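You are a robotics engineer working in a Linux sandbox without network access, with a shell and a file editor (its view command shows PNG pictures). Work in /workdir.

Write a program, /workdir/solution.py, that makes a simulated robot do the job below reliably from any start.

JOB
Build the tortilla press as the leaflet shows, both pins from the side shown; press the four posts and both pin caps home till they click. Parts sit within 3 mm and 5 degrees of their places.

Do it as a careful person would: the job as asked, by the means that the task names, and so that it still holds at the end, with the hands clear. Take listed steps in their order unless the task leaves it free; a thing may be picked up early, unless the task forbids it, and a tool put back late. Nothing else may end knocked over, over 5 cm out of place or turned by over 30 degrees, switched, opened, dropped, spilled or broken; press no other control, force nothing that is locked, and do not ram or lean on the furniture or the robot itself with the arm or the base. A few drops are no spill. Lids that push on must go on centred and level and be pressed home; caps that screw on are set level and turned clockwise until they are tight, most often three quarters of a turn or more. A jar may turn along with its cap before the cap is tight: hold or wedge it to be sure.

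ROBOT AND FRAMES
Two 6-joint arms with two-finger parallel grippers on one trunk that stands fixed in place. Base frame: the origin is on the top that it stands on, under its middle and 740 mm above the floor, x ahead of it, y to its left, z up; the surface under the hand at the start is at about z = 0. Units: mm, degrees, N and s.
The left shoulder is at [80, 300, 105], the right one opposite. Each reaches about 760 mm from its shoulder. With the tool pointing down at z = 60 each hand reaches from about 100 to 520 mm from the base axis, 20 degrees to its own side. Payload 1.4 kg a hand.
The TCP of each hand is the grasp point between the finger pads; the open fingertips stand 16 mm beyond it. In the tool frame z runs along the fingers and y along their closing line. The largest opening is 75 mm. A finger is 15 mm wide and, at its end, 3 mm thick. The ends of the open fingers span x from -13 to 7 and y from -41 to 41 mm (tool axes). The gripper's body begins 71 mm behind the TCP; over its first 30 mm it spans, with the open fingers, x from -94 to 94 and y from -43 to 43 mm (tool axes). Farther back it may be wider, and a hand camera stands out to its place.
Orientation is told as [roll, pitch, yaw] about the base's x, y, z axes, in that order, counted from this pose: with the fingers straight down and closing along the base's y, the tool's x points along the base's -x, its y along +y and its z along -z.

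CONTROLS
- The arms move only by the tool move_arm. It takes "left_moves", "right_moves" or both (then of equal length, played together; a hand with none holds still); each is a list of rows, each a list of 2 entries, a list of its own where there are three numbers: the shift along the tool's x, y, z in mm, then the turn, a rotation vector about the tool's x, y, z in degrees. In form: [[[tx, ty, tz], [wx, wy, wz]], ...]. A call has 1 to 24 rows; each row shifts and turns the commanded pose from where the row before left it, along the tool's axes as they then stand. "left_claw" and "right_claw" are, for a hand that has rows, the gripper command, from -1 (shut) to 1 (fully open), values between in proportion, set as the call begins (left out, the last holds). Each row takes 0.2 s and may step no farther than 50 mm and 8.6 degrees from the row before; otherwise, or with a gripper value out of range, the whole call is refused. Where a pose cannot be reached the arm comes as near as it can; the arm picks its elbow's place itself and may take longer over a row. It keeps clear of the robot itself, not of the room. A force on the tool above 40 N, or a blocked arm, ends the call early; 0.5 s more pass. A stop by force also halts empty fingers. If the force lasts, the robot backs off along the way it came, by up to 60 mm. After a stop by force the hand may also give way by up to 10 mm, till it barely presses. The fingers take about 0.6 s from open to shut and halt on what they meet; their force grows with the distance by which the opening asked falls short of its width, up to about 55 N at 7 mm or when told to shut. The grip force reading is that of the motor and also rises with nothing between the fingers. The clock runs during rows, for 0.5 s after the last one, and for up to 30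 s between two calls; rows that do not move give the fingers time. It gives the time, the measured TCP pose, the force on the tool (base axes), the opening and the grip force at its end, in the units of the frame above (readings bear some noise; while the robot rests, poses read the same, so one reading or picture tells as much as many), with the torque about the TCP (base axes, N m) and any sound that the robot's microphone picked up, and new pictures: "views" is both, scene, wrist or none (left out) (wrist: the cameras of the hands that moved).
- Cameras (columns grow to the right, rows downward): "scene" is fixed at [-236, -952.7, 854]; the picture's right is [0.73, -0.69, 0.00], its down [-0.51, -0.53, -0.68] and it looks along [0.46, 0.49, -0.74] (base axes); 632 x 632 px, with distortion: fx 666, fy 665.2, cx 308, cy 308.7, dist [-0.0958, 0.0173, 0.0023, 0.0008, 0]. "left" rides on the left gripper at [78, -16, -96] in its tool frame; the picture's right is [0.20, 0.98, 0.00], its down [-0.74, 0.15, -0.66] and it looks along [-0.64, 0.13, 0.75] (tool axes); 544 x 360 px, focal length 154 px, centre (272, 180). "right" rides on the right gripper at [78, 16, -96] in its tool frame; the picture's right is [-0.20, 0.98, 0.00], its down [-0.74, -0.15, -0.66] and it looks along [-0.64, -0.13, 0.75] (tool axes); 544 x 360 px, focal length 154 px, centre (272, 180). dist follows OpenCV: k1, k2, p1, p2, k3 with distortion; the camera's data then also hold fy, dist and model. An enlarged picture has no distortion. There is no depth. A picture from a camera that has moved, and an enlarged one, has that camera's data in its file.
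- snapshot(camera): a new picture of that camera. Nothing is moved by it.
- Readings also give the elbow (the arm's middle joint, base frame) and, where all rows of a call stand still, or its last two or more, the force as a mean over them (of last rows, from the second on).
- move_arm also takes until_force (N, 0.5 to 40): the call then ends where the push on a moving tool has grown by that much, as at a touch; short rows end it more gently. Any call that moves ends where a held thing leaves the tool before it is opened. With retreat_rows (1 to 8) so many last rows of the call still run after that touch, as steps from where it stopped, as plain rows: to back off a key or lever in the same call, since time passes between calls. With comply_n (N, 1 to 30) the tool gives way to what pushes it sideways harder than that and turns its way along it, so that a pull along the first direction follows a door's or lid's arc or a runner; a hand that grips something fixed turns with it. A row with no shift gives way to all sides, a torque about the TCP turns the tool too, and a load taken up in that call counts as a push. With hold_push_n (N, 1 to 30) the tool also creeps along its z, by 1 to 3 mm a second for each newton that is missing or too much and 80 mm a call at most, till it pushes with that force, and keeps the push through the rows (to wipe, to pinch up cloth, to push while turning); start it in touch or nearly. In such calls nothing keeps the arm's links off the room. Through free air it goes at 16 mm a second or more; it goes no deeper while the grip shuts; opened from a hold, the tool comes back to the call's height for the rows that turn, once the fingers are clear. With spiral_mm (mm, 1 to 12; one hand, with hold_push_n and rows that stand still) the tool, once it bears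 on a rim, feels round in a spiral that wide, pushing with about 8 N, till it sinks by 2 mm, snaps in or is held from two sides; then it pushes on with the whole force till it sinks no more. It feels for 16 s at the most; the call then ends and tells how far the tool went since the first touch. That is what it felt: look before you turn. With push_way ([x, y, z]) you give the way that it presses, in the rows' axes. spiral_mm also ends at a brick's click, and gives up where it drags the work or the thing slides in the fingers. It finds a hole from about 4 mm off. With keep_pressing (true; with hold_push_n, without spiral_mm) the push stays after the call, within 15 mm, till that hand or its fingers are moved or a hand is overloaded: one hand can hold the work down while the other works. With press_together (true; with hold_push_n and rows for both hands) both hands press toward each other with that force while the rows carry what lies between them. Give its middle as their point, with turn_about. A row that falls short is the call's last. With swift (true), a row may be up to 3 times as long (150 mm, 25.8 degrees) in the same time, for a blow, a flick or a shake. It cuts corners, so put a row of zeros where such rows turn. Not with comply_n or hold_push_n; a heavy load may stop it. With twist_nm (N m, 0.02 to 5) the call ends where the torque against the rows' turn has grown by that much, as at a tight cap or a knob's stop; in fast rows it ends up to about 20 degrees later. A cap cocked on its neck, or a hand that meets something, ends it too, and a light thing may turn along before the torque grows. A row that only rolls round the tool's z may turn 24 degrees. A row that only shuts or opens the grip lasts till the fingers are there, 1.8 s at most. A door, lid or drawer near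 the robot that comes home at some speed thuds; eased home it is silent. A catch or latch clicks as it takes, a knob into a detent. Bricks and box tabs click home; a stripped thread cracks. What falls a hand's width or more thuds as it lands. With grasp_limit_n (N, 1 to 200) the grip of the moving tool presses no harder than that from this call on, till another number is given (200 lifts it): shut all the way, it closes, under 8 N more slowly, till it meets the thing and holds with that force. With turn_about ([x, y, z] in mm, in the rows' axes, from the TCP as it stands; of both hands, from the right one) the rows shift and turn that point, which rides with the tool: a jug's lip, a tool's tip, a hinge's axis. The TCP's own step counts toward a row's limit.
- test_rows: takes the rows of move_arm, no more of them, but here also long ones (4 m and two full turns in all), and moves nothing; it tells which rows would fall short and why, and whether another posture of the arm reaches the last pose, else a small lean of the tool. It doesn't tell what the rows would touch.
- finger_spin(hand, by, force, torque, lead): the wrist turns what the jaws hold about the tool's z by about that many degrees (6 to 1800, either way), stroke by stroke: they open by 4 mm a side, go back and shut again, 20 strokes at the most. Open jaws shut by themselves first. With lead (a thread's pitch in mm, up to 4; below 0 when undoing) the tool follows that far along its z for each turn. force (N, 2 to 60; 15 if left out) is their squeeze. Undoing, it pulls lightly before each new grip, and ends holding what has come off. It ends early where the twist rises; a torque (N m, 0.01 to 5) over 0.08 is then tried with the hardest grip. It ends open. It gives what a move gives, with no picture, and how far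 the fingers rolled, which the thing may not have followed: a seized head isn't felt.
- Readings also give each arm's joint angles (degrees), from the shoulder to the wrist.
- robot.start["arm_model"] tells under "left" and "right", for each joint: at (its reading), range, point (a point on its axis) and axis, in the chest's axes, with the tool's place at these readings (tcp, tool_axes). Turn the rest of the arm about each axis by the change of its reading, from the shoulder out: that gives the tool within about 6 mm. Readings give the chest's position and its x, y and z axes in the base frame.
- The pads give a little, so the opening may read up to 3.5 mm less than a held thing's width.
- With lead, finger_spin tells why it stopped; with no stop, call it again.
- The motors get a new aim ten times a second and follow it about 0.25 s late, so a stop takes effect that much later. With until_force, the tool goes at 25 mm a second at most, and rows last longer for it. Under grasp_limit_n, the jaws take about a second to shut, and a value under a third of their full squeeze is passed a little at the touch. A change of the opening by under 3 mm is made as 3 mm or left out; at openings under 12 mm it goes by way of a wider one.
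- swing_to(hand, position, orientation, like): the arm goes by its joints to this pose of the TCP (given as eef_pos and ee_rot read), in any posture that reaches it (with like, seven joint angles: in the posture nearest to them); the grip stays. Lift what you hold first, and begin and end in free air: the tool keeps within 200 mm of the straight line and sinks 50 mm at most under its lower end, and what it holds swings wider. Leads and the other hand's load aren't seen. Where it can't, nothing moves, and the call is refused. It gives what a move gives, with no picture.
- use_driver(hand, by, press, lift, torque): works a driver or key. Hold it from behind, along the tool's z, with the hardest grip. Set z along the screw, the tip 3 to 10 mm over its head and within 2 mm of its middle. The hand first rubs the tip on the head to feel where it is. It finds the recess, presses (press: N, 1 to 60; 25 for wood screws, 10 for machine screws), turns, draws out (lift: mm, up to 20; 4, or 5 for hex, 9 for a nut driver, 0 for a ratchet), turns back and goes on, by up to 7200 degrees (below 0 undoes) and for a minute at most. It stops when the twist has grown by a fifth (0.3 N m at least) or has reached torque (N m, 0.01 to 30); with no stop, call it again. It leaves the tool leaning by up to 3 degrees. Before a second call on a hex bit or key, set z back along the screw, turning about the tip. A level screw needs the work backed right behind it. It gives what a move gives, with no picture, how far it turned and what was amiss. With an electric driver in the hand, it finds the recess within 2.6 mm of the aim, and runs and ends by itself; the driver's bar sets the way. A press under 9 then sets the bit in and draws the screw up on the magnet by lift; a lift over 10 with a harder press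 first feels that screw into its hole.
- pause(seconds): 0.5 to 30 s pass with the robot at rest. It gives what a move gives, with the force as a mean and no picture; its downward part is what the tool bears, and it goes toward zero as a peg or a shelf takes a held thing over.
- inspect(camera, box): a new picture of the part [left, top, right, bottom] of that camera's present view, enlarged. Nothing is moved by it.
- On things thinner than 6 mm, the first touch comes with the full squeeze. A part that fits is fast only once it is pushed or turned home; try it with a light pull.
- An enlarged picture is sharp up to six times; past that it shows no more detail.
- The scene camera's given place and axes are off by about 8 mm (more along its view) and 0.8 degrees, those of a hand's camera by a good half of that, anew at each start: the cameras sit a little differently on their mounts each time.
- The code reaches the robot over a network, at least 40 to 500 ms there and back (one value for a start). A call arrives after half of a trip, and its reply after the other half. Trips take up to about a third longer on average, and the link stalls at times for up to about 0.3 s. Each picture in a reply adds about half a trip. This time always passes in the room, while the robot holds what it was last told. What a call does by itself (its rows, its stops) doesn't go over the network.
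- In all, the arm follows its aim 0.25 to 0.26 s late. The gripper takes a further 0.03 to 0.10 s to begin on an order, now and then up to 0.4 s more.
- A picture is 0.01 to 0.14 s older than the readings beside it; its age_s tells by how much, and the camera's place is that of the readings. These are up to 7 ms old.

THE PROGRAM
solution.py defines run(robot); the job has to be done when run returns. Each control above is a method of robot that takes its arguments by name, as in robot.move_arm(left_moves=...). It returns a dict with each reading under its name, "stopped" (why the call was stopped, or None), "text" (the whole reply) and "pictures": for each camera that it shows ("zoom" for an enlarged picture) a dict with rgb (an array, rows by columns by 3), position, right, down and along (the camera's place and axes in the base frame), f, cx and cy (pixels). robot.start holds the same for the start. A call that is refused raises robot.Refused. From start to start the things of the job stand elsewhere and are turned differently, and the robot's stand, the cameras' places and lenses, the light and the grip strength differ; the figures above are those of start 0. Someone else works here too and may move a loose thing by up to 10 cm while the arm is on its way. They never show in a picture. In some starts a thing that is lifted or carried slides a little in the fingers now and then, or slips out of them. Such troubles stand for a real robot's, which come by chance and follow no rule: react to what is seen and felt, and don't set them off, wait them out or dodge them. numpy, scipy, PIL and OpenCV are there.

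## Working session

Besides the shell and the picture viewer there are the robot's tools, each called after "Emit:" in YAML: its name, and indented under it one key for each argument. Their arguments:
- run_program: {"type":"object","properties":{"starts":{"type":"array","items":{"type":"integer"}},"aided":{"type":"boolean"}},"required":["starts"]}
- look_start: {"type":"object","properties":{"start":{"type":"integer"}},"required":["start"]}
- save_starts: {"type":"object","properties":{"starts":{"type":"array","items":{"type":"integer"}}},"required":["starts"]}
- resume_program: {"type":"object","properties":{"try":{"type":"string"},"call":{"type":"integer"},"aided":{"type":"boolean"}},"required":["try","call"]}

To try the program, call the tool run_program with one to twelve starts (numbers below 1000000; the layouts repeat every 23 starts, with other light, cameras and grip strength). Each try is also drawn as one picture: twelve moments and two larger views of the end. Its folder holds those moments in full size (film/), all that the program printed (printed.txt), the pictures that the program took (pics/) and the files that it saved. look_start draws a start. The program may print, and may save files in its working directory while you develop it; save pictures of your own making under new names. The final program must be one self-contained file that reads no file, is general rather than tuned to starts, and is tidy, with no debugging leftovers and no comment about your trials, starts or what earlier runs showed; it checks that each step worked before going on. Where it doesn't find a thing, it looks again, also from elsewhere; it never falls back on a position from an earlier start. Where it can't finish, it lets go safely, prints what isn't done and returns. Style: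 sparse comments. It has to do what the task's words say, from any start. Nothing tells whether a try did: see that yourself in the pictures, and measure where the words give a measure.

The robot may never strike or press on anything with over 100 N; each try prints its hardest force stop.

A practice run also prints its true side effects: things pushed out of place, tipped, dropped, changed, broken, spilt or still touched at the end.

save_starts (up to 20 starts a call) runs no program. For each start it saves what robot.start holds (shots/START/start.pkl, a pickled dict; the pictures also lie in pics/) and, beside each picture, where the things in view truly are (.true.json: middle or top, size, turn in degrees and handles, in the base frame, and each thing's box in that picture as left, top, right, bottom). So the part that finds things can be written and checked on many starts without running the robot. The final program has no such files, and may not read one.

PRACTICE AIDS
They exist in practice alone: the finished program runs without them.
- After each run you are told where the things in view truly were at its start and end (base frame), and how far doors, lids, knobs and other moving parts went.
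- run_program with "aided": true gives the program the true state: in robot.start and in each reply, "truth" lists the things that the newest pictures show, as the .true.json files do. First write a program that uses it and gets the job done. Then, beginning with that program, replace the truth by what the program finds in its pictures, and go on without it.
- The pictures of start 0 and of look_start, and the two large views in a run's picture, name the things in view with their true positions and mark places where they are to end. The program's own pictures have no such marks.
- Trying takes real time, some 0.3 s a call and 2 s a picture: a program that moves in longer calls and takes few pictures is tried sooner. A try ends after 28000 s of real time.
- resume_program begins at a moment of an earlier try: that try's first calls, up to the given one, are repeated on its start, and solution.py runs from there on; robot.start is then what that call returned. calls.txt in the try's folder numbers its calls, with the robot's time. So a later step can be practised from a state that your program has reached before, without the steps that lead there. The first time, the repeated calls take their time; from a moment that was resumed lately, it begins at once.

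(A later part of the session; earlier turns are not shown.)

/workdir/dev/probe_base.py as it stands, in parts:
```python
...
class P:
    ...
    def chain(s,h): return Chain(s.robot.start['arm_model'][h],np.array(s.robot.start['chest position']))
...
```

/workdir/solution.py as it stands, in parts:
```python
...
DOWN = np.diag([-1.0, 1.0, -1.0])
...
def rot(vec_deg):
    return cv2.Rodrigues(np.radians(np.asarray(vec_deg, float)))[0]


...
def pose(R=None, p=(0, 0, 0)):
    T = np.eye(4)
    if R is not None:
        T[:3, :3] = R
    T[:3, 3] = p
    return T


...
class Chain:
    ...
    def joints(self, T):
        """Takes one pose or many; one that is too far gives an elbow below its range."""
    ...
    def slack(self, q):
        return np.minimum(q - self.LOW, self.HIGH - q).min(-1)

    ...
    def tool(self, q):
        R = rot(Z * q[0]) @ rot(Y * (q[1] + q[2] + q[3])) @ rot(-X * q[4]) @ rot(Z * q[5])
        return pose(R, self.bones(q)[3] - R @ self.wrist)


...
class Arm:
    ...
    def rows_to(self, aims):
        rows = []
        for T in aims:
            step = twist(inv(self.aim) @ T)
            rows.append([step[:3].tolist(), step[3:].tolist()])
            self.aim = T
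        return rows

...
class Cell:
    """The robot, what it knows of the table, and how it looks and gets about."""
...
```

```bash
cd /workdir; cat src/f_cell.py
```

```text
class Lost(Trouble):
    def __init__(self, thing):
        super().__init__(f"the {thing.name} is not seen where it was expected")
        self.thing = thing


class Part(Thing):
    """A thing that rests on the table or on its parent, with the doubt about its pose (room axes)."""
    STILL = np.array([1.5, 1.5, 0.2, 0.15, 0.15, 0.6])
    PUT = np.array([2.5, 2.5, 0.3, 0.5, 0.5, 3.0])

    def __init__(self, name, shape, T=None, parent=None):
        super().__init__(name, shape, T)
        self.parent, self.doubt, self.floor, self.built = parent, self.PUT, None, False

    def middle(self):
        C = self.shape.corners()
        return apply(self.T, (C.min(0) + C.max(0)) / 2)

    def corners(self):
        return apply(self.T, self.shape.corners())

    def level(self):
        if self.floor is not None:
            up = self.T[:3, np.abs(self.T[2, :3]).argmax()]
            up, c = up * np.sign(up[2]), self.middle()
            self.T = pose(rot(unit(np.cross(up, Z)) * np.degrees(np.arccos(min(up[2], 1)))), c) @ shift(*-c) @ self.T
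            self.T = shift(0, 0, self.floor - self.corners()[:, 2].min()) @ self.T


class Cell:
    """The robot, what it knows of the table, and how it looks and gets about."""
    IN_HAND = np.array([2.0, 0.4, 2.0, 1.2, 3.0, 1.0])
    PAD = shift(-0.5, 0, 9)

    def __init__(self, robot):
        self.robot, self.things, self.clicks = robot, [], 0
        self.pictures = dict(robot.start["pictures"])
        self.arms = [Arm(self, side) for side in ("left", "right")]
        self.scene = Thing("scene camera", T=camera_pose(self.picture("scene")))
        stand = Shape().solid(beam(0 * Z, 85 * Z, 54)).solid(beam((0, 0, 60), (-180, 0, 720), 27))
        for arm in self.arms:
            foot = arm.chain.foot * (1, 1, 0)
            stand.solid(beam(foot, foot + 70 * Z, 48)).solid(foot + corners_of((-38, -100, -5), (38, 100, 3)))
        self.stand = Thing("stand", stand, np.eye(4))

    def picture(self, camera):
        if camera not in self.pictures:
            self.pictures[camera] = self.robot.snapshot(camera=camera)["pictures"][camera]
        return self.pictures[camera]

    def other(self, arm):
        return self.arms[self.arms[0] is arm]

    def move(self, **call):
        reply = self.robot.move_arm(**call)
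        for arm in self.arms:
            arm.take_readings(reply)
        self.clicks += "click" in reply["text"].lower()
        return reply

    def carry(self, thing, T, but=()):
        """Gives a thing a new pose and takes along what lies on it."""
        change, thing.T = T @ inv(thing.T), T
        for t in self.things:
            if t.parent is thing and t not in but:
                self.carry(t, change @ t.T, but)

    def screens(self, eye):
        for arm in self.arms:
            arm.dress()
        out = [(self.stand, 3)] + [(t, 0.7) for t in self.things]
        out += [(arm.hand, 0.9 if arm is eye else 3) for arm in self.arms]
        return out + [(arm.limbs, 3) for arm in self.arms if arm is not eye]

    def view(self, eye, picture):
        """eye is an arm, or None for the scene camera."""
        return View(picture, eye.hand if eye else self.scene, eye.mount if eye else np.eye(4), self.screens(eye))

    def enlarge(self, eye, box):
        reply = self.robot.inspect(camera=eye.side if eye else "scene", box=[int(v) for v in box])
        return reply["pictures"]["zoom"]

    def zoom(self, eye, points, margin=10):
        p = self.picture(eye.side if eye else "scene")
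        size = np.array(p["rgb"].shape[1::-1])
        C = apply(inv(eye.hand.T @ eye.mount if eye else self.scene.T), points)
        depth = np.maximum(C[:, 2:], 30)
        xy = C[:, :2] / depth
        xy = xy * (1 + p.get("dist", [0])[0] * np.minimum((xy ** 2).sum(1, keepdims=True), 1))
        lo, hi = (np.clip(p["f"] * v + (p["cx"], p["cy"]), 0, size) for v in ((xy - margin / depth).min(0), (xy + margin / depth).max(0)))
        half = size / 2 * max(1 / 6, *((hi - lo) / size))
        middle = np.clip((lo + hi) / 2, half, size - half)
        return self.view(eye, self.enlarge(eye, [*(middle - half), *(middle + half)]))

    def observe(self, eyes, resting, focus, margin=10):
        """Refines the hands that look, what they hold and the resting things (parents first)."""
        views = [self.zoom(eye, focus, margin + (2 * np.linalg.norm(eye.spread()[:3]) if eye else 20)) for eye in eyes]
        arms = [eye for eye in eyes if eye]
        for thing in resting:
            thing.level()
        everything = self.things + [arm.hand for arm in arms]
        before, results = [t.T for t in everything], []
        for times in (1, 2.5, 5):
            score, worst = self.match(eyes, views, resting, times)
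            results.append((score - 0.02 * times, worst, times, [(t.T, t.covariance) for t in everything]))
            for t, T in zip(everything, before):
                t.T = T
            if score > 0.78:
                break
        score, worst, times, state = max(results, key=lambda r: r[0])
        if score < 0.5:
            raise Lost(worst)
        for t, (T, covariance) in zip(everything, state):
            t.T, t.covariance = T, covariance
        for arm in arms:
            arm.learn()
        for thing in resting:
            thing.doubt = np.minimum(thing.doubt, Part.STILL if thing.floor is not None else 1.5)
        return views

    def match(self, eyes, views, resting, times):
        arms = [eye for eye in eyes if eye]
        spreads = {t: (shift(*t.middle()), t.doubt * (times, times, 1, 1, 1, times)) for t in resting}
        ties = [Tie(t.parent if t.parent in resting else None, t, *spreads[t]) for t in resting]
        for arm in arms:
            spreads[arm] = (arm.hand.T, arm.spread())
            ties.append(Tie(None, arm.hand, *spreads[arm]))
            if arm.held:
                ties.append(Tie(arm.hand, arm.held, arm.hand.T @ self.PAD, self.IN_HAND * times))
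        held, root = [arm.held for arm in arms if arm.held], resting[0] if resting else None
        for eye, view in sorted(zip(eyes, views), key=lambda pair: pair[0] is not None) if root else ():
            if eye:
                T = search(view, root, [spreads[root], (eye.hand.T, spreads[eye][1] * (0.8 + 0.4 * times))])
                eye.set_hand(root.T @ inv(T) @ eye.hand.T)
            else:
                self.carry(root, search(view, root, [spreads[root]]))
        if root and resting[1:]:
            was = root.T
            fit([(view, root) for view in views], [root] + held + [arm.hand for arm in arms], [t for t in ties if t.b not in resting[1:]])
            root.T, now = was, root.T
            self.carry(root, now)
        for thing in resting[1:]:
            view = max(views, key=lambda v: len(v.samples(thing)[0]))
            self.carry(thing, search(view, thing, [(shift(*thing.middle()), spreads[thing][1])], 600))
        for eye, view in zip(eyes, views):
            if eye and eye.held:
                eye.held.T = search(view, eye.held, [(eye.hand.T @ self.PAD, self.IN_HAND * times)], 900)
        sights = [(view, thing) for view in views for thing in resting + held]
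        was = [t.T for t in resting]
        quality = fit(sights, resting + held + [arm.hand for arm in arms], ties, 4.0)
        for thing, T in zip(resting, was):
            thing.T, now = T, thing.T
            self.carry(thing, now, resting)
        shares = {}
        for (view, thing), (share, count) in zip(sights, quality):
            key = (view, thing) if thing is root and view.carrier is not self.scene else (None, thing)
            shares[key] = max(shares.get(key, 0), share * min(1, count / 15))
        key = min(shares, key=shares.get)
        return shares[key], key[1]

    def gaps(self, centres, radii, ignore=()):
        """How far each ball is from the table and the things on it."""
        out = centres[:, 2] - radii
        for thing in self.things + [self.stand]:
            if thing not in ignore:
                P = apply(inv(thing.T), centres)
                for solid in thing.shape.solids:
                    if (((P - solid.centre) ** 2).sum(1) < (solid.radius + radii + 30) ** 2).any():
                        out = np.minimum(out, solid.distance(P) - radii)
        return out

    def room(self, arm, T, gap, ignore=(), q=None):
        """The clearance of each ball of the arm as a multiple of what it should have."""
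        centres, radii = arm.balls(T, gap, q)
        needed = np.minimum(1.3 + 0.07 * np.linalg.norm(centres - apply(T, self.PAD[:3, 3]), axis=1), 16)
        needed[:24] = 2.0
        return self.gaps(centres, radii, ignore) / needed

    @staticmethod
    def spacing(a, b):
        return (np.linalg.norm(a[0][:, None] - b[0], axis=2) - a[1][:, None] - b[1]).min()

    def freedom(self, arm, q, gap):
        T, other = arm.true_pose(q, arm.errors), self.other(arm)
        free = self.room(arm, T, gap, [arm.held], q)
        free[:24] /= 5
        free = [free.min()]
        mine, theirs = arm.balls(T, gap, q), other.balls(other.hand.T, other.gap, other.q)
        if arm.held:
            P = np.vstack([arm.held.shape.edges[::14, :3], arm.held.shape.corners()])
            load = apply(T @ arm.grip, P), np.zeros(len(P))
            free.append(self.gaps(*load, [arm.held]).min() / 12)
            mine = np.vstack([mine[0], load[0]]), np.concatenate([mine[1], load[1]])
        return min(*free, self.spacing(mine, theirs) / 20)

    def raised(self, arm, q, up, back):
        T = arm.chain.tool(q)
        out = (T[:3, 3] - arm.chain.foot) * (1, 1, 0)
        inward = unit(out) * min(back, max(np.linalg.norm(out) - 230, 0))
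        return np.clip(arm.chain.joints(shift(*(up * Z - inward)) @ T), Chain.LOW + (1, 1, 12, 1, 1, 1), Chain.HIGH - 1)

    def route(self, arm, goal, gap):
        """A way by the joints that keeps clear of everything known, or None."""
        ends = [self.freedom(arm, q, gap) for q in (arm.q, goal)]
        best = (0.55, None)
        for up, back in ((0, 0), (30, 0), (65, 15), (60, 110), (110, 60), (120, 200), (190, 130), (200, 300)):
            path = [arm.q] + [self.raised(arm, q, up, back) for q in (arm.q, goal) if up] + [goal]
            Q = np.vstack([np.linspace(a, b, 2 + int(np.abs((b - a) * (1, 1, 1, 0.5, 0.5, 0.4)).max() / 2.5))[1:] for a, b in zip(path, path[1:])])
            least = 9
            for q in Q[:-1]:
                wanted = min(1.5, *(max(0.8 * e, 0.05) + np.abs(q - p).max() / 25 for e, p in zip(ends, (arm.q, goal))))
                least = min(least, (self.freedom(arm, q, gap) - min(0, *ends)) / wanted)
                if least < best[0]:
                    break
            if least >= 1:
                return path
            best = max(best, (least, path), key=lambda b: b[0])
        return best[1]

    def travel(self, arm, goal, gap=None):
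        """Goes to a pose or to joint angles, first sending the other arm away if it is in the way."""
        goal = arm.joints_for(goal) if goal.ndim == 2 else goal
        if arm.chain.slack(goal) < -3:
            raise Trouble(f"the {arm.side} hand cannot reach its aim")
        widest = max(arm.gap, gap or 0)
        path = self.route(arm, goal, widest)
        if path is None:
            raise Trouble(f"the {arm.side} hand finds no free way")
        if arm.follow(path, gap)["stopped"]:
            raise Trouble(f"the {arm.side} hand was stopped on its way")

    def park(self, arm):
        q = np.array([55.0 * arm.sign, -18, 105, 70, 0, 0])
        if np.abs(q - arm.q).max() > 5:
            self.travel(arm, q)

    def find_fingers(self, arm):
        """Finds where the hand's camera truly sits from the outline of the fingers."""
        camera, sights = Thing(T=np.eye(4)), []
        for gap, half in ((75, 84), (24, 57)):
            if abs(arm.gap - gap) > 3:
                arm.set_gap(gap)
            p = self.picture(arm.side)
            box = [p["cx"] - half, p["cy"] - half / 1.5, p["cx"] + half, p["cy"] + half / 1.5]
            fingers = gripper_shape(arm.gap)
            fingers.solids = []
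            sights.append((View(self.enlarge(arm, box), camera, arm.mount), Thing("fingers", fingers, np.eye(4))))
        spread = (arm.mount, np.array([4.5, 4.5, 8, 0.4, 0.4, 0.4]))
        tie, results = Tie(None, camera, *spread), []
        for view, fingers in sights:
            camera.T = np.eye(4)
            camera.T = inv(search(view, fingers, [spread], 3000))
            results.append((min(share for share, _ in fit(sights, [camera], [tie], 8.0)), camera.T))
        share, T = max(results, key=lambda r: r[0])
        if share > 0.7:
            arm.mount = T @ arm.mount
        return share > 0.7
```

```bash
cd /workdir; cat src/h_plan.py src/i_job.py dev/hooks.py dev/m1.py
```

```text
Grasp = namedtuple("Grasp", "T width opening cost")
Transfer = namedtuple("Transfer", "arm grasp source target")


def grasp(point, closing, approach, width, cost=0.0, spare=13):
    """The tool's pose on a part, with the pads' middle at the point."""
    y, z = unit(closing), unit(approach)
    return Grasp(pose(np.column_stack([np.cross(y, z), y, z]), point) @ inv(Cell.PAD), width, min(width + spare, 75), cost)


def post_grasps(width, height):
    out = []
    for flip in (-1, 1):
        for closing, face, across, depth in ((X, Y, width, 8), (Y, X, 16, width / 2)):
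            for angle in np.arange(-180, 180, 7.5):
                back = np.cos(np.radians(angle)) * Z + np.sin(np.radians(angle)) * face
                aside = face * np.clip(2 * back @ face, -1, 1) * max(11.3 - depth, 0)
                out.append(grasp(aside + (height - 11) * Z, flip * closing, -back, across, 0.3 * (across == 16)))
                if 35 < abs(angle) < 145:
                    out.append(grasp(aside + height / 2 * Z, flip * closing, -back, across))
                if abs(abs(angle) - 90) < 20 or abs(angle) > 130:
                    out += [grasp(aside + z * Z, flip * closing, -back, across, 1.5, 7) for z in (9, height - 8)]
        if height < 66:
            out += [grasp(3.3 * side * Y + height / 2 * Z, flip * Z, -side * Y + lean * X, height, 1.0, 11)
                    for side in (-1, 1) for lean in (-0.3, 0, 0.3)]
    return out


def bar_grasps(middle, z, offsets):
    return [grasp((middle + dx, 0, z), flip * Y, rot(Y * tilt) @ -Z, 30, (dx / 25) ** 2, 16)
            for flip in (-1, 1) for tilt in range(-45, 46, 5) for dx in offsets]


def round_grasps(ends):
    out = [grasp(1.2 * Z, flip * X, rot(X * tilt) @ -Z, 18, spare=11) for flip in (-1, 1) for tilt in range(-55, 56, 5)]
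    if ends:
        out += [grasp(3 * Z, flip * Y, -Z, 18, spare=11) for flip in (-1, 1)]
    return out


def spun(T, angles):
    """Poses of a round part that differ only by a turn about its axis."""
    y = T[:3, 1]
    x = unit(np.cross(y, Z)) if abs(y[2]) < 0.9 else T[:3, 0]
    return [pose(np.column_stack([x, y, np.cross(x, y)]), T[:3, 3]) @ pose(rot(Y * a)) for a in angles]


class Station:
    """Equivalent poses of a part, the way the hand comes in (room offsets) and a price on tool poses."""

    def __init__(self, poses, ways=((0, 0, 40),), cost=0.0, price=None, on=None, ignore=()):
        self.poses, self.ways, self.cost, self.price, self.on = np.array(poses), ways, cost, price, on
        self.ignore = list(ignore)


def tilt_of(tools):
    return np.degrees(np.arccos(np.clip(-tools[..., 2, 2], -1, 1)))


class Planner:
    """Finds the cheapest series of up to three pick-and-place transfers; clearances are checked as needed."""
    EXTREMES = np.array([(78, 0, -96, 18), (-92, 30, -45, 0), (-92, -30, -45, 0), (-44, 0, -180, 40)], float)
    TRANSFER = 7.0

    def __init__(self, cell, part, grasps, stations):
        self.cell, self.part, self.grasps, self.stations = cell, part, grasps, stations
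        self.frames = np.array([g.T for g in grasps])
        self.costs = [np.hstack([self.posture_costs(arm, s) for arm in cell.arms]) for s in stations]
        self.checked = set()

    def posture_costs(self, arm, station):
        tools = station.poses[:, None] @ self.frames
        cost = (tilt_of(tools) / 45) ** 2 + station.cost
        for way in [(0, 0, 0), *station.ways]:
            q = arm.rough_joints(shift(*way) @ tools)
            slack = arm.chain.slack(q)
            extra = (np.maximum(13 - slack, 0) / 6) ** 2 + (np.maximum(75 - q[..., 2], 0) / 30) ** 2
            cost = cost + np.where(slack < 2, np.inf, extra) / (1 + len(station.ways))
        low = (tools[..., 2, :3] @ self.EXTREMES[:, :3].T + tools[..., 2, 3:] - self.EXTREMES[:, 3]).min(-1)
        return np.where((low < 6) | (tilt_of(tools) > 68), np.inf, cost + (station.price(arm, tools) if station.price else 0))

    def check(self, s, k):
        """Adds the cost of tight clearance to a choice; true if that had been done already."""
        v = self.costs[s][:, k].argmin()
        if (s, v, k) in self.checked:
            return True
        self.checked.add((s, v, k))
        station, arm, g = self.stations[s], self.cell.arms[k // len(self.grasps)], self.grasps[k % len(self.grasps)]
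        tool = station.poses[v] @ g.T
        ways = [np.zeros(3), *station.ways, np.array(station.ways[0]) / 2]
        room = np.min([self.cell.room(arm, shift(*w) @ tool, g.opening, [self.part] + station.ignore) for w in ways], 0)
        tips, rest = room[:24].min(), room[24:].min()
        self.costs[s][v, k] += np.inf if min(tips, rest) < 0.5 else 6 * max(1.0 - tips, 0) ** 2 + 4 * max(1.5 - rest, 0) ** 2
        return False

    def solve(self):
        """Station 0 is where the part is and the last one where it has to go."""
        own = np.tile([g.cost + self.TRANSFER for g in self.grasps], 2)
        C = np.array([c.min(0) for c in self.costs])
        for _ in range(6000):
            at, layers = np.where(np.arange(len(C)) == 0, 0, np.inf), []
            for _ in range(3):
                taking = at[:-1, None] + C[:-1]
                putting = taking.min(0) + own + C
                at = putting.min(1)
                layers.append((at[-1], taking, putting))
            depth = int(np.argmin([layer[0] for layer in layers]))
            self.total = layers[depth][0]
            if not np.isfinite(self.total):
                break
            steps, target = [], len(C) - 1
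            for _, taking, putting in layers[depth::-1]:
                k = putting[target].argmin()
                steps.insert(0, (taking[:, k].argmin(), k, target))
                target = steps[0][0]
            touched = [(s, k) for a, k, b in steps for s in (a, b)]
            if all([self.check(s, k) for s, k in touched]):
                n = len(self.grasps)
                return [Transfer(self.cell.arms[k // n], self.grasps[k % n], self.chosen(a, k), self.chosen(b, k)) for a, k, b in steps]
            for s, k in touched:
                C[s, k] = self.costs[s][:, k].min()
        raise Trouble(f"no hand can bring the {self.part.name} to its place")

    def chosen(self, s, k):
        return self.stations[s], self.stations[s].poses[self.costs[s][:, k].argmin()]


POSTS = {"short post": (24, 60, HINGE_X), "tall post": (32, 84, FULCRUM_X)}
HALF_TURN = pose(rot(Z * 180))


class Builder:
    def __init__(self, cell):
        self.cell = cell
        self.base = cell.named("press base")[0]

    def loose(self, name):
        return [t for t in self.cell.named(name) if not t.built]

    def check_grip(self, arm, width):
        if not width - 5 < arm.gap < width + 3:
            raise Lost(arm.held)

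    def pick(self, part, step):
        cell, arm, g = self.cell, step.arm, step.grasp
        on_part, planned = inv(part.T) @ step.source[1] @ g.T, part.T
        resting = [part.parent, part] if part.parent else [part]
        cell.park(cell.other(arm))
        cell.travel(arm, shift(0, 0, 40) @ part.T @ on_part, g.opening)
        for height in (22, 22, None):
            aimed = inv(arm.hand.T) @ part.T
            cell.observe([arm], resting, part.corners(), 45 if part.parent else 14)
            distance, angle = apart(planned @ on_part, part.T @ on_part)
            if distance > 12 or angle > 12:
                raise Trouble(f"the {part.name} has moved")
            distance, angle = apart(aimed @ on_part, inv(arm.hand.T) @ part.T @ on_part)
            if distance < 4 and angle < 3 or height is None:
                break
            arm.settle(shift(0, 0, height) @ part.T @ on_part, within=1.5)
        arm.settle(shift(0, 0, 20) @ part.T @ on_part, within=1.2)
        arm.settle(part.T @ on_part, 8, 0.9)
        arm.set_gap(0)
        arm.held, arm.grip, arm.width = part, inv(on_part), g.width
        slip = (inv(arm.hand.T) @ part.T @ on_part)[:3, 3]
        arm.grip = shift(slip[0], 0, slip[2]) @ arm.grip
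        part.parent = part.floor = None
        self.check_grip(arm, g.width)
        arm.glide(shift(0, 0, 38) @ arm.hand.T)
        self.check_grip(arm, g.width)

    def steer(self, arm, T, pace=12, within=0.6):
        arm.settle(T @ inv(arm.grip), pace, within)
        self.check_grip(arm, arm.width)

    def let_go(self, arm, opening, parent, floor, way=(0, 0, 40)):
        part, arm.held = arm.held, None
        part.parent, part.floor, part.doubt = parent, floor, Part.PUT
        arm.set_gap(opening)
        arm.aim = arm.read
        arm.glide(shift(*way) @ arm.hand.T, 12)
        part.level()

    def put_down(self, part, step):
        cell, arm, (station, target) = self.cell, step.arm, step.target
        parent = station.on
        spot = inv(parent.T) @ target
        floor = apply(target, part.shape.corners())[:, 2].min()
        cell.travel(arm, shift(0, 0, 40) @ target @ inv(arm.grip))
        self.check_grip(arm, arm.width)
        for height in (8, None):
            focus = np.vstack([part.corners(), apply(parent.T @ spot, part.shape.corners())])
            cell.observe([arm], [parent], focus, 45)
            if height:
                self.steer(arm, shift(0, 0, height) @ parent.T @ spot, within=1.5)
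        self.steer(arm, shift(0, 0, 4) @ parent.T @ spot, within=1.5)
        arm.glide(shift(0, 0, -0.8) @ parent.T @ spot @ inv(arm.grip), 3, touching=True)
        self.let_go(arm, step.grasp.opening, parent, floor)

    def post_stations(self, post):
        height, out = POSTS[post.name][1], []
        for x, y in ((-25, -55), (-25, 0), (-25, 55), (25, -55), (25, 55)):
            for yaw in range(0, 360, 20):
                T = self.base.T @ flat(x, y, yaw, DECK)
                if yaw < 180:
                    out.append(Station([T, T @ HALF_TURN], on=self.base))
                if x < 0:
                    T = self.base.T @ flat(0, 0.9 * y, yaw, DECK + 8) @ pose(rot(X * 90)) @ shift(0, 0, -height / 2)
                    out.append(Station([T, T @ HALF_TURN], on=self.base))
        return out

    def plan_post(self, post, side):
        width, height, x = POSTS[post.name]
        seat = self.base.T @ shift(x, side * POST_Y, DECK - SOCKET_DEPTH)
        goal = Station([seat, seat @ HALF_TURN], [(0, 0, 45)], price=lambda arm, tools: (tilt_of(tools) / 9) ** 2)
        return Planner(self.cell, post, post_grasps(width, height), [Station([post.T])] + self.post_stations(post) + [goal]).solve()

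    def fit_post(self, name, side):
        post = min(self.loose(name), key=lambda t: np.linalg.norm(t.middle() - self.base.middle()))
        for _ in range(5):
            steps = self.plan_post(post, side)
            self.pick(post, steps[0])
            if len(steps) == 1:
                return self.insert_post(post, steps[0])
            self.put_down(post, steps[0])

    def insert_post(self, post, step):
        cell, arm, base = self.cell, step.arm, self.base
        seat = inv(base.T) @ step.target[1]
        cell.travel(arm, base.T @ shift(0, 0, 45) @ seat @ inv(arm.grip))
        for i in range(4):
            focus = np.vstack([post.corners(), apply(base.T @ seat, (0, 0, 15))])
            cell.observe([arm], [base], focus, 40 if i == 0 else 25)
            print('  post err', twist(inv(base.T @ seat) @ post.T).round(2))
            if i < 3:
                self.steer(arm, base.T @ shift(0, 0, 19) @ seat, within=0.4)
        for z in (12, 6, 0):
            r = arm.glide(base.T @ shift(0, 0, z) @ seat @ inv(arm.grip), 3, touching=True)
            print(z, twist(inv(base.T @ seat) @ post.T).round(2), arm.force, r['stopped'], cell.clicks)
        cell.observe([arm], [base], focus, 25)
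        print('  post err', twist(inv(base.T @ seat) @ post.T).round(2))
        for f in (10, 15, 20, 25, 30):
            c = cell.clicks
            r = arm.send([arm.aim] * 5, touching=True, hold_push_n=f, push_way=(-arm.read[2, :3]).tolist())
            print(f, twist(inv(base.T @ seat) @ post.T).round(2), arm.force, r['stopped'], cell.clicks)
            if cell.clicks > c:
                break
        print([l for l in r['text'].split('\n') if not l.startswith(('left_', 'right_', 'chest'))])
        cell.observe([arm], [base], focus, 25)
        print('  post err', twist(inv(base.T @ seat) @ post.T).round(2))
        self.let_go(arm, step.grasp.opening, base, None)
        post.built = True


import pickle, time, os, traceback, sys
np.set_printoptions(precision=2, suppress=True, linewidth=200)
LOG = open('log.txt', 'w')
STATE = dict(calls=0, obs=0, t0=time.time())


def log(*a):
    print(f"[{STATE['calls']}]", *a, file=LOG, flush=True)


def _draw(view, things):
    im = np.ascontiguousarray(view.rgb).copy()
    for t in things:
        s = view.samples(t, 5)
        if len(s[0]) < 1: continue
        tr = edge_rows(view, t, s, 0.8)[2]
        for u, w in zip(view.project(apply(t.T, s[0])), tr):
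            cv2.circle(im, tuple(int(v) for v in u * 16), 14, (0, 255, 0) if w > .5 else (255, 0, 255), -1, cv2.LINE_AA, 4)
    return im


class Spy:
    def __init__(s, robot):
        s._r = robot; s.start = robot.start; s.Refused = robot.Refused

    def __getattr__(s, n):
        if n.startswith('_'): raise AttributeError(n)
        f = getattr(s._r, n)

        def g(**k):
            STATE['calls'] += 1
            r = f(**k)
            if n == 'move_arm':
                extra = [l for l in r['text'].split('\n') if not l.startswith(('left_', 'right_', 'chest', 't:', 'left joints', 'right joints'))]
                for h in ('left', 'right'):
                    if h + '_moves' in k:
                        log('   mv', h[0], len(k[h + '_moves']), 't', r['t'], r[h + '_eef_pos'], 'F', r[h + '_force'], 'gap', r[h + '_finger_gap'],
                            {a: np.round(b, 2).tolist() for a, b in k.items() if 'moves' not in a} or '', r['stopped'] or '', extra or '')
            if r.get('truth'): STATE['truth'] = r['truth']
            return r
        return g

    def __getstate__(s): return {}


def _wrap():
    observe, match, zoom, solve, fingers = Cell.observe, Cell.match, Cell.zoom, Planner.solve, Cell.find_fingers
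    os.makedirs('obs', exist_ok=True)
    seen = []

    def zoom2(self, *a, **k):
        v = zoom(self, *a, **k); seen.append(v); return v

    def match2(self, *a, **k):
        r = match(self, *a, **k); STATE['m'].append(f'{r[0]:.2f} {r[1].name}'); return r

    def observe2(self, eyes, resting, *a, **k):
        seen.clear(); STATE['m'] = []; STATE['obs'] += 1
        things = resting + [e.held for e in eyes if e and e.held]
        e0 = ([e for e in eyes if e] or [None])[0]
        ref = lambda: e0.hand.T if e0 else np.eye(4)
        was = [inv(ref()) @ t.T for t in things]
        try:
            return observe(self, eyes, resting, *a, **k)
        finally:
            log('obs', [e.side[0] if e else 's' for e in eyes], STATE['m'], *[f"{t.name}: {twist(inv(w) @ inv(ref()) @ t.T).round(1)}" for t, w in zip(things, was)])
            for i, v in enumerate(seen):
                cv2.imwrite(f"o{STATE['calls']:04d}_{i}.jpg", _draw(v, things)[:, :, ::-1], [1, 88])

    def solve2(self):
        t = time.time(); steps = solve(self)
        log('plan', self.part.name, f'{self.total:.1f} {time.time() - t:.1f}s', *[describe(s) for s in steps])
        return steps

    def fingers2(self, arm):
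        m = arm.mount; r = fingers(self, arm); log('fingers', arm.side, r, twist(inv(m) @ arm.mount)); return r

    Cell.observe, Cell.match, Cell.zoom, Planner.solve, Cell.find_fingers = observe2, match2, zoom2, solve2, fingers2


def describe(s):
    a, b = s.source[1] @ s.grasp.T, s.target[1] @ s.grasp.T
    return f"| {s.arm.side[0]} w{s.grasp.width}/{s.grasp.opening} tilt {tilt_of(a) * np.sign(a[2, 0] + 1e-6):.0f}>{tilt_of(b) * np.sign(b[2, 0] + 1e-6):.0f} to {b[:3, 3].round()}"


def from_truth(cell, truth):
    shapes = {'press base': base_shape, 'press lid': lid_shape, 'press lever': lever_shape, 'hinge pin': pin_shape, 'pin cap': cap_shape, 'pin board': board_shape,
              'post rack': rack_shape, 'gift crate': crate_shape, 'cactus jelly jar': jar_shape, 'tortilla press leaflet': leaflet_shape}
    for t in truth:
        n, (x, y, z), yaw = t['name'], t['centre'], t['yaw']
        if n in POSTS:
            w, h, _ = POSTS[n]
            p = Part(n, post_shape(w, h), flat(x, y, yaw + 270, 8) @ pose(rot(X * 90)) @ shift(0, 0, -h / 2))
        else:
            T = {'hinge pin': flat(x, y, yaw, z) @ shift(0, -38), 'pin cap': flat(x, y, yaw + 180, z)}.get(n, flat(x, y, yaw + 90) @ shift({'press lid': -13, 'press lever': -14.5}.get(n, 0)))
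            p = Part(n, shapes[n](), T)
        if 'pin' not in n or 'board' in n: p.floor = 0
        cell.things.append(p)


Cell.named = lambda self, name: [t for t in self.things if t.name == name]


def checkpoint(name, obj):
    pickle.dump(obj, open(f'cp_{name}_{STATE["calls"]}.pkl', 'wb'))
def run(robot):
    _wrap()
    print(os.getcwd(), os.path.exists('/workdir/dev/c.py'), __name__)
    cell = Cell(Spy(robot))
    from_truth(cell, robot.start['truth'])
    for arm in cell.arms: cell.find_fingers(arm)
    b = Builder(cell)
    b.fit_post('short post', 1)
    b.fit_post('tall post', 1)
    print(time.time()-STATE['t0'])
```

Emit:
run_program:
  starts: [13]
  aided: true

```text
start 13: the program crashed; ended at 25 s after 20 calls; force stops 0; side effects: none; picture: runs/009_start13/film.png
truly, at the start (base frame, mm): press base middle [340.0, 70.0, 14.0], turned -90.0 degrees; press lid middle [290.0, 314.0, 21.0], turned -2.0 degrees; press lever middle [425.0, 349.0, 25.0], turned 2.0 degrees; hinge pin middle [186.0, -273.0, 22.0], turned 5.0 degrees; hinge pin middle [240.0, -268.0, 22.0], turned 5.0 degrees; short post middle [155.0, 196.0, 8.0], turned -51.0 degrees; short post middle [126.0, -93.0, 8.0], turned 45.0 degrees; tall post middle [469.0, -247.0, 8.0], turned -49.0 degrees; tall post middle [139.0, 40.0, 8.0], turned -137.0 degrees; pin cap middle [290.0, -225.0, 17.0], turned -175.0 degrees; pin cap middle [295.0, -285.0, 17.0], turned -175.0 degrees; pin board middle [240.0, -265.0, 11.0], turned -85.0 degrees; cactus jelly jar middle [320.0, 495.0, 41.0], turned -90.0 degrees; post rack middle [255.0, -95.0, 10.0], turned -90.0 degrees; cactus jelly jar middle [210.0, 495.0, 41.0], turned -90.0 degrees; tortilla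 press leaflet middle [595.0, 33.0, 133.0], turned -89.0 degrees
truly, at the end (base frame, mm): press base middle [340.0, 70.0, 14.0], turned -90.0 degrees; press lid middle [290.0, 314.0, 21.0], turned -2.0 degrees; press lever middle [425.0, 349.0, 25.0], turned 2.0 degrees; hinge pin middle [186.0, -273.0, 22.0], turned 5.0 degrees; hinge pin middle [240.0, -268.0, 22.0], turned 5.0 degrees; short post middle [155.0, 196.0, 8.0], turned -51.0 degrees; tall post middle [469.0, -247.0, 8.0], turned -49.0 degrees; tall post middle [139.0, 40.0, 8.0], turned -137.0 degrees; pin board middle [240.0, -265.0, 11.0], turned -85.0 degrees; cactus jelly jar middle [210.0, 495.0, 41.0], turned -90.0 degrees; post rack middle [255.0, -95.0, 10.0], turned -90.0 degrees; cactus jelly jar middle [320.0, 495.0, 41.0], turned -90.0 degrees
/workdir/runs/009_start13 True <run_path>
Traceback (most recent call last):
  File "solution.py", line 1356, in run
    b.fit_post('short post', 1)
    ~~~~~~~~~~^^^^^^^^^^^^^^^^^
  File "solution.py", line 1211, in fit_post
    self.pick(post, steps[0])
    ~~~~~~~~~^^^^^^^^^^^^^^^^
  File "solution.py", line 1157, in pick
    self.check_grip(arm, g.width)
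    ~~~~~~~~~~~~~~~^^^^^^^^^^^^^^
  File "solution.py", line 1132, in check_grip
    raise Lost(arm.held)
<run_path>.Lost: the short post is not seen where it was expected
```

```bash
cd /workdir; cat runs/009_start13/log.txt; ls runs/009_start13 runs/009_start13/pics; cat dev/c.py
```

```text
[2]    mv l 2 t 1.8 [398.7, 297.3, 132.7] F [-0.3, -0.6, 0.7] gap 24.0 {'left_claw': -0.36}  
[3] fingers left True [ 1.4  -2.18 -4.51  0.07 -0.57  0.25]
[5]    mv r 2 t 5.0 [399.5, -298.2, 131.0] F [-0.7, -0.4, -0.5] gap 24.2 {'right_claw': -0.36}  
[6] fingers right True [-2.85 -1.84 -3.62  0.03  0.35  0.32]
[6] plan short post 25.1 1.4s | l w24/37 tilt 0>0 to [347.  88.  46.] | l w24/37 tilt 30>-60 to [305.  64.  79.] | l w24/37 tilt 7>7 to [440.  95.  69.]
[7]    mv r 10 t 10.8 [193.1, -487.9, 190.1] F [1.6, -2.3, 3.0] gap 24.2   
[8]    mv l 9 t 13.3 [159.5, 205.3, 74.1] F [0.2, -0.4, 0.4] gap 37.0 {'left_claw': -0.01}  ["left hand out of reach, approached as far as the arm can: row 8 (row 8: the arm would meet the robot's body; short by 9.0 mm and 2.0 degrees)"]
[9] obs ['l'] ['0.96 short post'] short post: [ 7.4 -1.  -0.9  0.5  0.9  1.7]
[10]    mv l 5 t 14.9 [159.6, 205.6, 73.6] F [-0.2, -1.0, 1.8] gap 37.0   ["left hand out of reach, approached as far as the arm can: row 1 (row 1: the arm would meet the robot's body; short by 7.0 mm and 1.0 degrees)"]
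[11]    mv l 5 t 15.9 [159.6, 205.6, 73.6] F [-0.7, -1.2, 0.3] gap 37.0   ["left hand out of reach, approached as far as the arm can: row 1 (row 1: the arm would meet the robot's body; short by 6.0 mm and 1.0 degrees)"]
[12]    mv l 5 t 16.9 [159.6, 205.6, 73.6] F [-0.5, -0.2, 1.3] gap 37.0   ["left hand out of reach, approached as far as the arm can: row 1 (row 1: the arm would meet the robot's body; short by 7.0 mm and 1.0 degrees)"]
[13] obs ['l'] ['0.95 short post'] short post: [-0.1  0.1  0.1  0.2 -0.1  0.8]
[14]    mv l 5 t 18.6 [159.7, 205.9, 73.5] F [-0.6, -0.6, 0.4] gap 37.0   ["left hand out of reach, approached as far as the arm can: row 1 (row 1: the arm would meet the robot's body; short by 6.0 mm and 1.0 degrees)"]
[15]    mv l 5 t 19.6 [159.7, 206.0, 73.5] F [-0.8, -0.7, 1.3] gap 37.0   ["left hand out of reach, approached as far as the arm can: row 1 (row 1: the arm would meet the robot's body; short by 7.0 mm and 1.0 degrees)"]
[16]    mv l 5 t 20.7 [159.7, 206.0, 73.5] F [-0.6, -0.5, 0.8] gap 37.0   ["left hand out of reach, approached as far as the arm can: row 1 (row 1: the arm would meet the robot's body; short by 6.0 mm and 1.0 degrees)"]
[17]    mv l 10 t 21.7 [159.6, 206.0, 73.5] F [-0.4, -1.0, -0.1] gap 37.0   ["left hand out of reach, approached as far as the arm can: row 1 (row 1: the arm would meet the robot's body; short by 4.0 mm and 0.0 degrees)"]
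[18]    mv l 10 t 22.7 [159.6, 206.0, 73.5] F [-1.0, -0.5, -0.3] gap 37.0   ["left hand out of reach, approached as far as the arm can: row 1 (row 1: the arm would meet the robot's body; short by 3.0 mm and 0.0 degrees)"]
[19]    mv l 10 t 23.7 [159.6, 206.0, 73.5] F [-0.8, -0.4, 0.1] gap 37.0   ["left hand out of reach, approached as far as the arm can: row 1 (row 1: the arm would meet the robot's body; short by 4.0 mm and 0.0 degrees)"]
[20]    mv l 2 t 25.1 [159.7, 205.9, 73.4] F [-2.8, 1.6, -1.4] gap 0.0 {'left_claw': -1.0}  
runs/009_start13:
calls.txt
film
film.png
log.txt
o0009_0.jpg
o0013_0.jpg
obs
pics
printed.txt
solution.py

runs/009_start13/pics:
000_left.json
000_left.png
000_right.json
000_right.png
000_scene.json
000_scene.png
001_zoom.json
001_zoom.png
003_zoom.json
003_zoom.png
004_zoom.json
004_zoom.png
007_zoom.json
007_zoom.png
011_zoom.json
011_zoom.png
016_zoom.json
016_zoom.png
import sys,pickle,glob
sys.path.insert(0,'/workdir/src')
from a_geom import *
np.set_printoptions(precision=1,suppress=True,linewidth=200)
def rd(r,h):
    return pose(Rotation.from_euler('xyz',r[h+'_ee_rot'],degrees=True).as_matrix()@DOWN, r[h+'_eef_pos'])
def last(pat='*'):
    return sorted(glob.glob('/workdir/runs/'+pat))[-1]
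def sheet(ims,cols,name,size=None):
    ims=[i[:,:,::-1] for i in ims]
    if size: ims=[cv2.resize(i,None,fx=size/max(i.shape[:2]),fy=size/max(i.shape[:2]),interpolation=cv2.INTER_AREA) for i in ims]
    H=max(i.shape[0] for i in ims); W=max(i.shape[1] for i in ims)
    o=np.zeros((H*-(-len(ims)//cols),W*cols,3),np.uint8)
    for k,i in enumerate(ims): o[k//cols*H:k//cols*H+i.shape[0],k%cols*W:k%cols*W+i.shape[1]]=i
    cv2.imwrite('/workdir/dev/'+name,o,[1,90])
for _f in sorted(glob.glob('/workdir/src/[b-z]_*.py')): exec(compile(open(_f).read(),_f,'exec'))
def draw(view,things,k=1,gain=1):
    im=cv2.resize(np.ascontiguousarray(view.rgb),None,fx=k,fy=k,interpolation=cv2.INTER_CUBIC)
    if gain!=1: im=np.uint8(255*(im/255.)**(1/gain))
    for t in things:
        s=view.samples(t)
        if len(s[0])<1: continue
        tr=edge_rows(view,t,s,0.8)[2]
        for u,w in zip(view.project(apply(t.T,s[0])),tr):
            cv2.circle(im,tuple(int(v) for v in ((u+.5)*k-.5)*16),16,(0,255,0) if w>.5 else (255,0,255),-1,cv2.LINE_AA,4)
    return im
```

View /workdir/runs/009_start13/film.png

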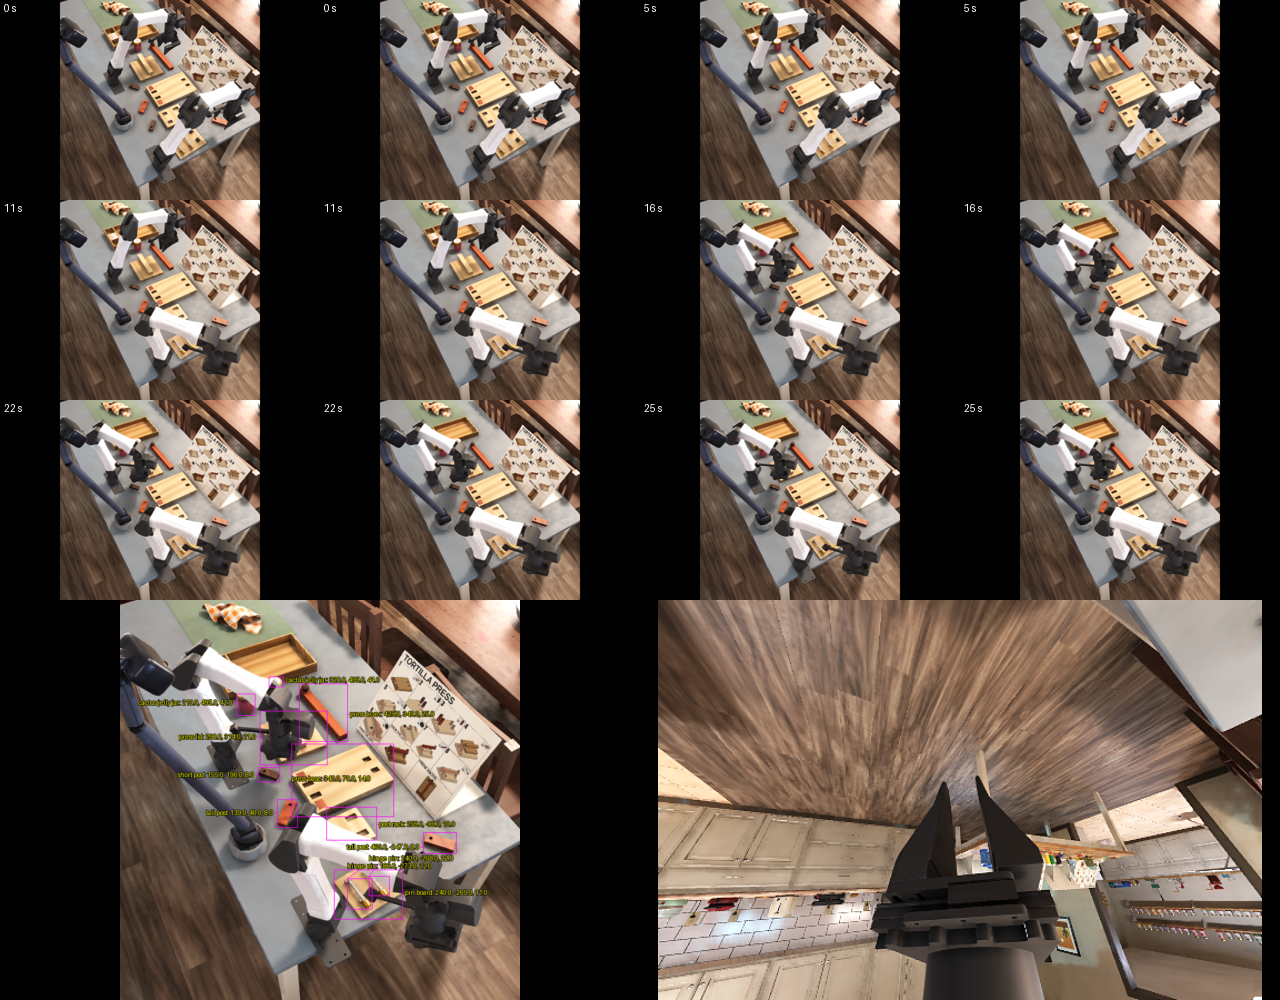

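View /workdir/runs/009_start13/o0013_0.jpg

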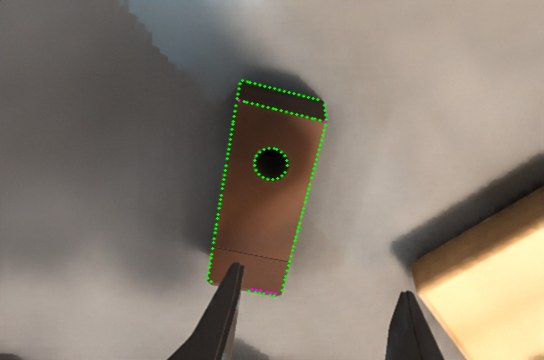

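```bash
cd /workdir; cat > dev/p4.py <<'EOF'
def run(robot):
    cell = Cell(robot)
    arm = cell.arms[0]
    rng = np.random.default_rng(1)
    out = []
    t0 = time.time()
    for i in range(420):
        # end pose near own foot or near the mast
        for _ in range(1000):
            if i % 3 < 2:
                a, r = np.radians(rng.uniform(-130, 130)), rng.uniform(60, 190)
                p = arm.chain.foot * (1, 1, 0) + (r * np.cos(a), r * np.sin(a), rng.uniform(12, 90))
            else:
                a, r = np.radians(rng.uniform(-90, 100)), rng.uniform(60, 200)
                p = np.array((r * np.cos(a), r * np.sin(a), rng.uniform(12, 90)))
            R = rot(Z * rng.uniform(-180, 180)) @ DOWN @ rot(Y * rng.uniform(-45, 45))
            T = pose(R, p)
            q = arm.chain.joints(T)
            if arm.chain.slack(q) > 2: break
        mid = np.array([q[0], 15, 90, 70, 0, q[5]])
        Q = np.vstack([np.linspace(arm.q, mid, 5)[1:], np.linspace(mid, q, 21)[1:]])
        arm.aim = arm.read
        try:
            r = robot.test_rows(left_moves=arm.rows_to([arm.chain.tool(x) for x in Q]))
        except robot.Refused as e:
            print('refused', e); continue
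        if i < 3: print({k: v for k, v in r.items() if k not in ('pictures', 'truth')})
        out.append((Q, r['text']))
    print(time.time() - t0)
    pickle.dump(out, open('tests.pkl', 'wb'))
EOF
cat src/*.py dev/hooks.py dev/p4.py > solution.py
```

```text
(no output)
```

Emit:
run_program:
  starts: [13]
  aided: true

```text
start 13: the program ran to its end; ended at 127 s after 420 calls; force stops 0; side effects: none; picture: runs/010_start13/film.png
truly, at the start (base frame, mm): press base middle [340.0, 70.0, 14.0], turned -90.0 degrees; press lid middle [290.0, 314.0, 21.0], turned -2.0 degrees; press lever middle [425.0, 349.0, 25.0], turned 2.0 degrees; hinge pin middle [186.0, -273.0, 22.0], turned 5.0 degrees; hinge pin middle [240.0, -268.0, 22.0], turned 5.0 degrees; short post middle [155.0, 196.0, 8.0], turned -51.0 degrees; short post middle [126.0, -93.0, 8.0], turned 45.0 degrees; tall post middle [469.0, -247.0, 8.0], turned -49.0 degrees; tall post middle [139.0, 40.0, 8.0], turned -137.0 degrees; pin cap middle [290.0, -225.0, 17.0], turned -175.0 degrees; pin cap middle [295.0, -285.0, 17.0], turned -175.0 degrees; pin board middle [240.0, -265.0, 11.0], turned -85.0 degrees; cactus jelly jar middle [320.0, 495.0, 41.0], turned -90.0 degrees; post rack middle [255.0, -95.0, 10.0], turned -90.0 degrees; cactus jelly jar middle [210.0, 495.0, 41.0], turned -90.0 degrees; tortilla press leaflet middle [595.0, 33.0, 133.0], turned -89.0 degrees
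truly, at the end (base frame, mm): press base middle [340.0, 70.0, 14.0], turned -90.0 degrees; press lid middle [290.0, 314.0, 21.0], turned -2.0 degrees; press lever middle [425.0, 349.0, 25.0], turned 2.0 degrees; hinge pin middle [186.0, -273.0, 22.0], turned 5.0 degrees; hinge pin middle [240.0, -268.0, 22.0], turned 5.0 degrees; short post middle [155.0, 196.0, 8.0], turned -51.0 degrees; short post middle [126.0, -93.0, 8.0], turned 45.0 degrees; tall post middle [469.0, -247.0, 8.0], turned -49.0 degrees; tall post middle [139.0, 40.0, 8.0], turned -137.0 degrees; pin cap middle [290.0, -225.0, 17.0], turned -175.0 degrees; pin cap middle [295.0, -285.0, 17.0], turned -175.0 degrees; pin board middle [240.0, -265.0, 11.0], turned -85.0 degrees; cactus jelly jar middle [320.0, 495.0, 41.0], turned -90.0 degrees; post rack middle [255.0, -95.0, 10.0], turned -90.0 degrees; cactus jelly jar middle [210.0, 495.0, 41.0], turned -90.0 degrees; tortilla press leaflet middle [595.0, 33.0, 133.0], turned -89.0 degrees
{'stopped': None, 'text': 'every row is in reach', 'every row is in reach': ''}
{'stopped': None, 'text': "left hand would fall short: row 23, 24 (row 23: the arm would meet the robot's body; short by 3.0 mm and 0.0 degrees; no clear posture reaches the last pose from here)", 'left hand would fall short': "row 23, 24 (row 23: the arm would meet the robot's body; short by 3.0 mm and 0.0 degrees; no clear posture reaches the last pose from here)"}
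{'stopped': None, 'text': "left hand would fall short: row 18, 19, 20, 21, 22, 23, 24 (row 18: the arm would meet the robot's body; short by 5.0 mm and 1.0 degrees; no clear posture reaches the last pose from here)", 'left hand would fall short': "row 18, 19, 20, 21, 22, 23, 24 (row 18: the arm would meet the robot's body; short by 5.0 mm and 1.0 degrees; no clear posture reaches the last pose from here)"}
130.06894254684448
```

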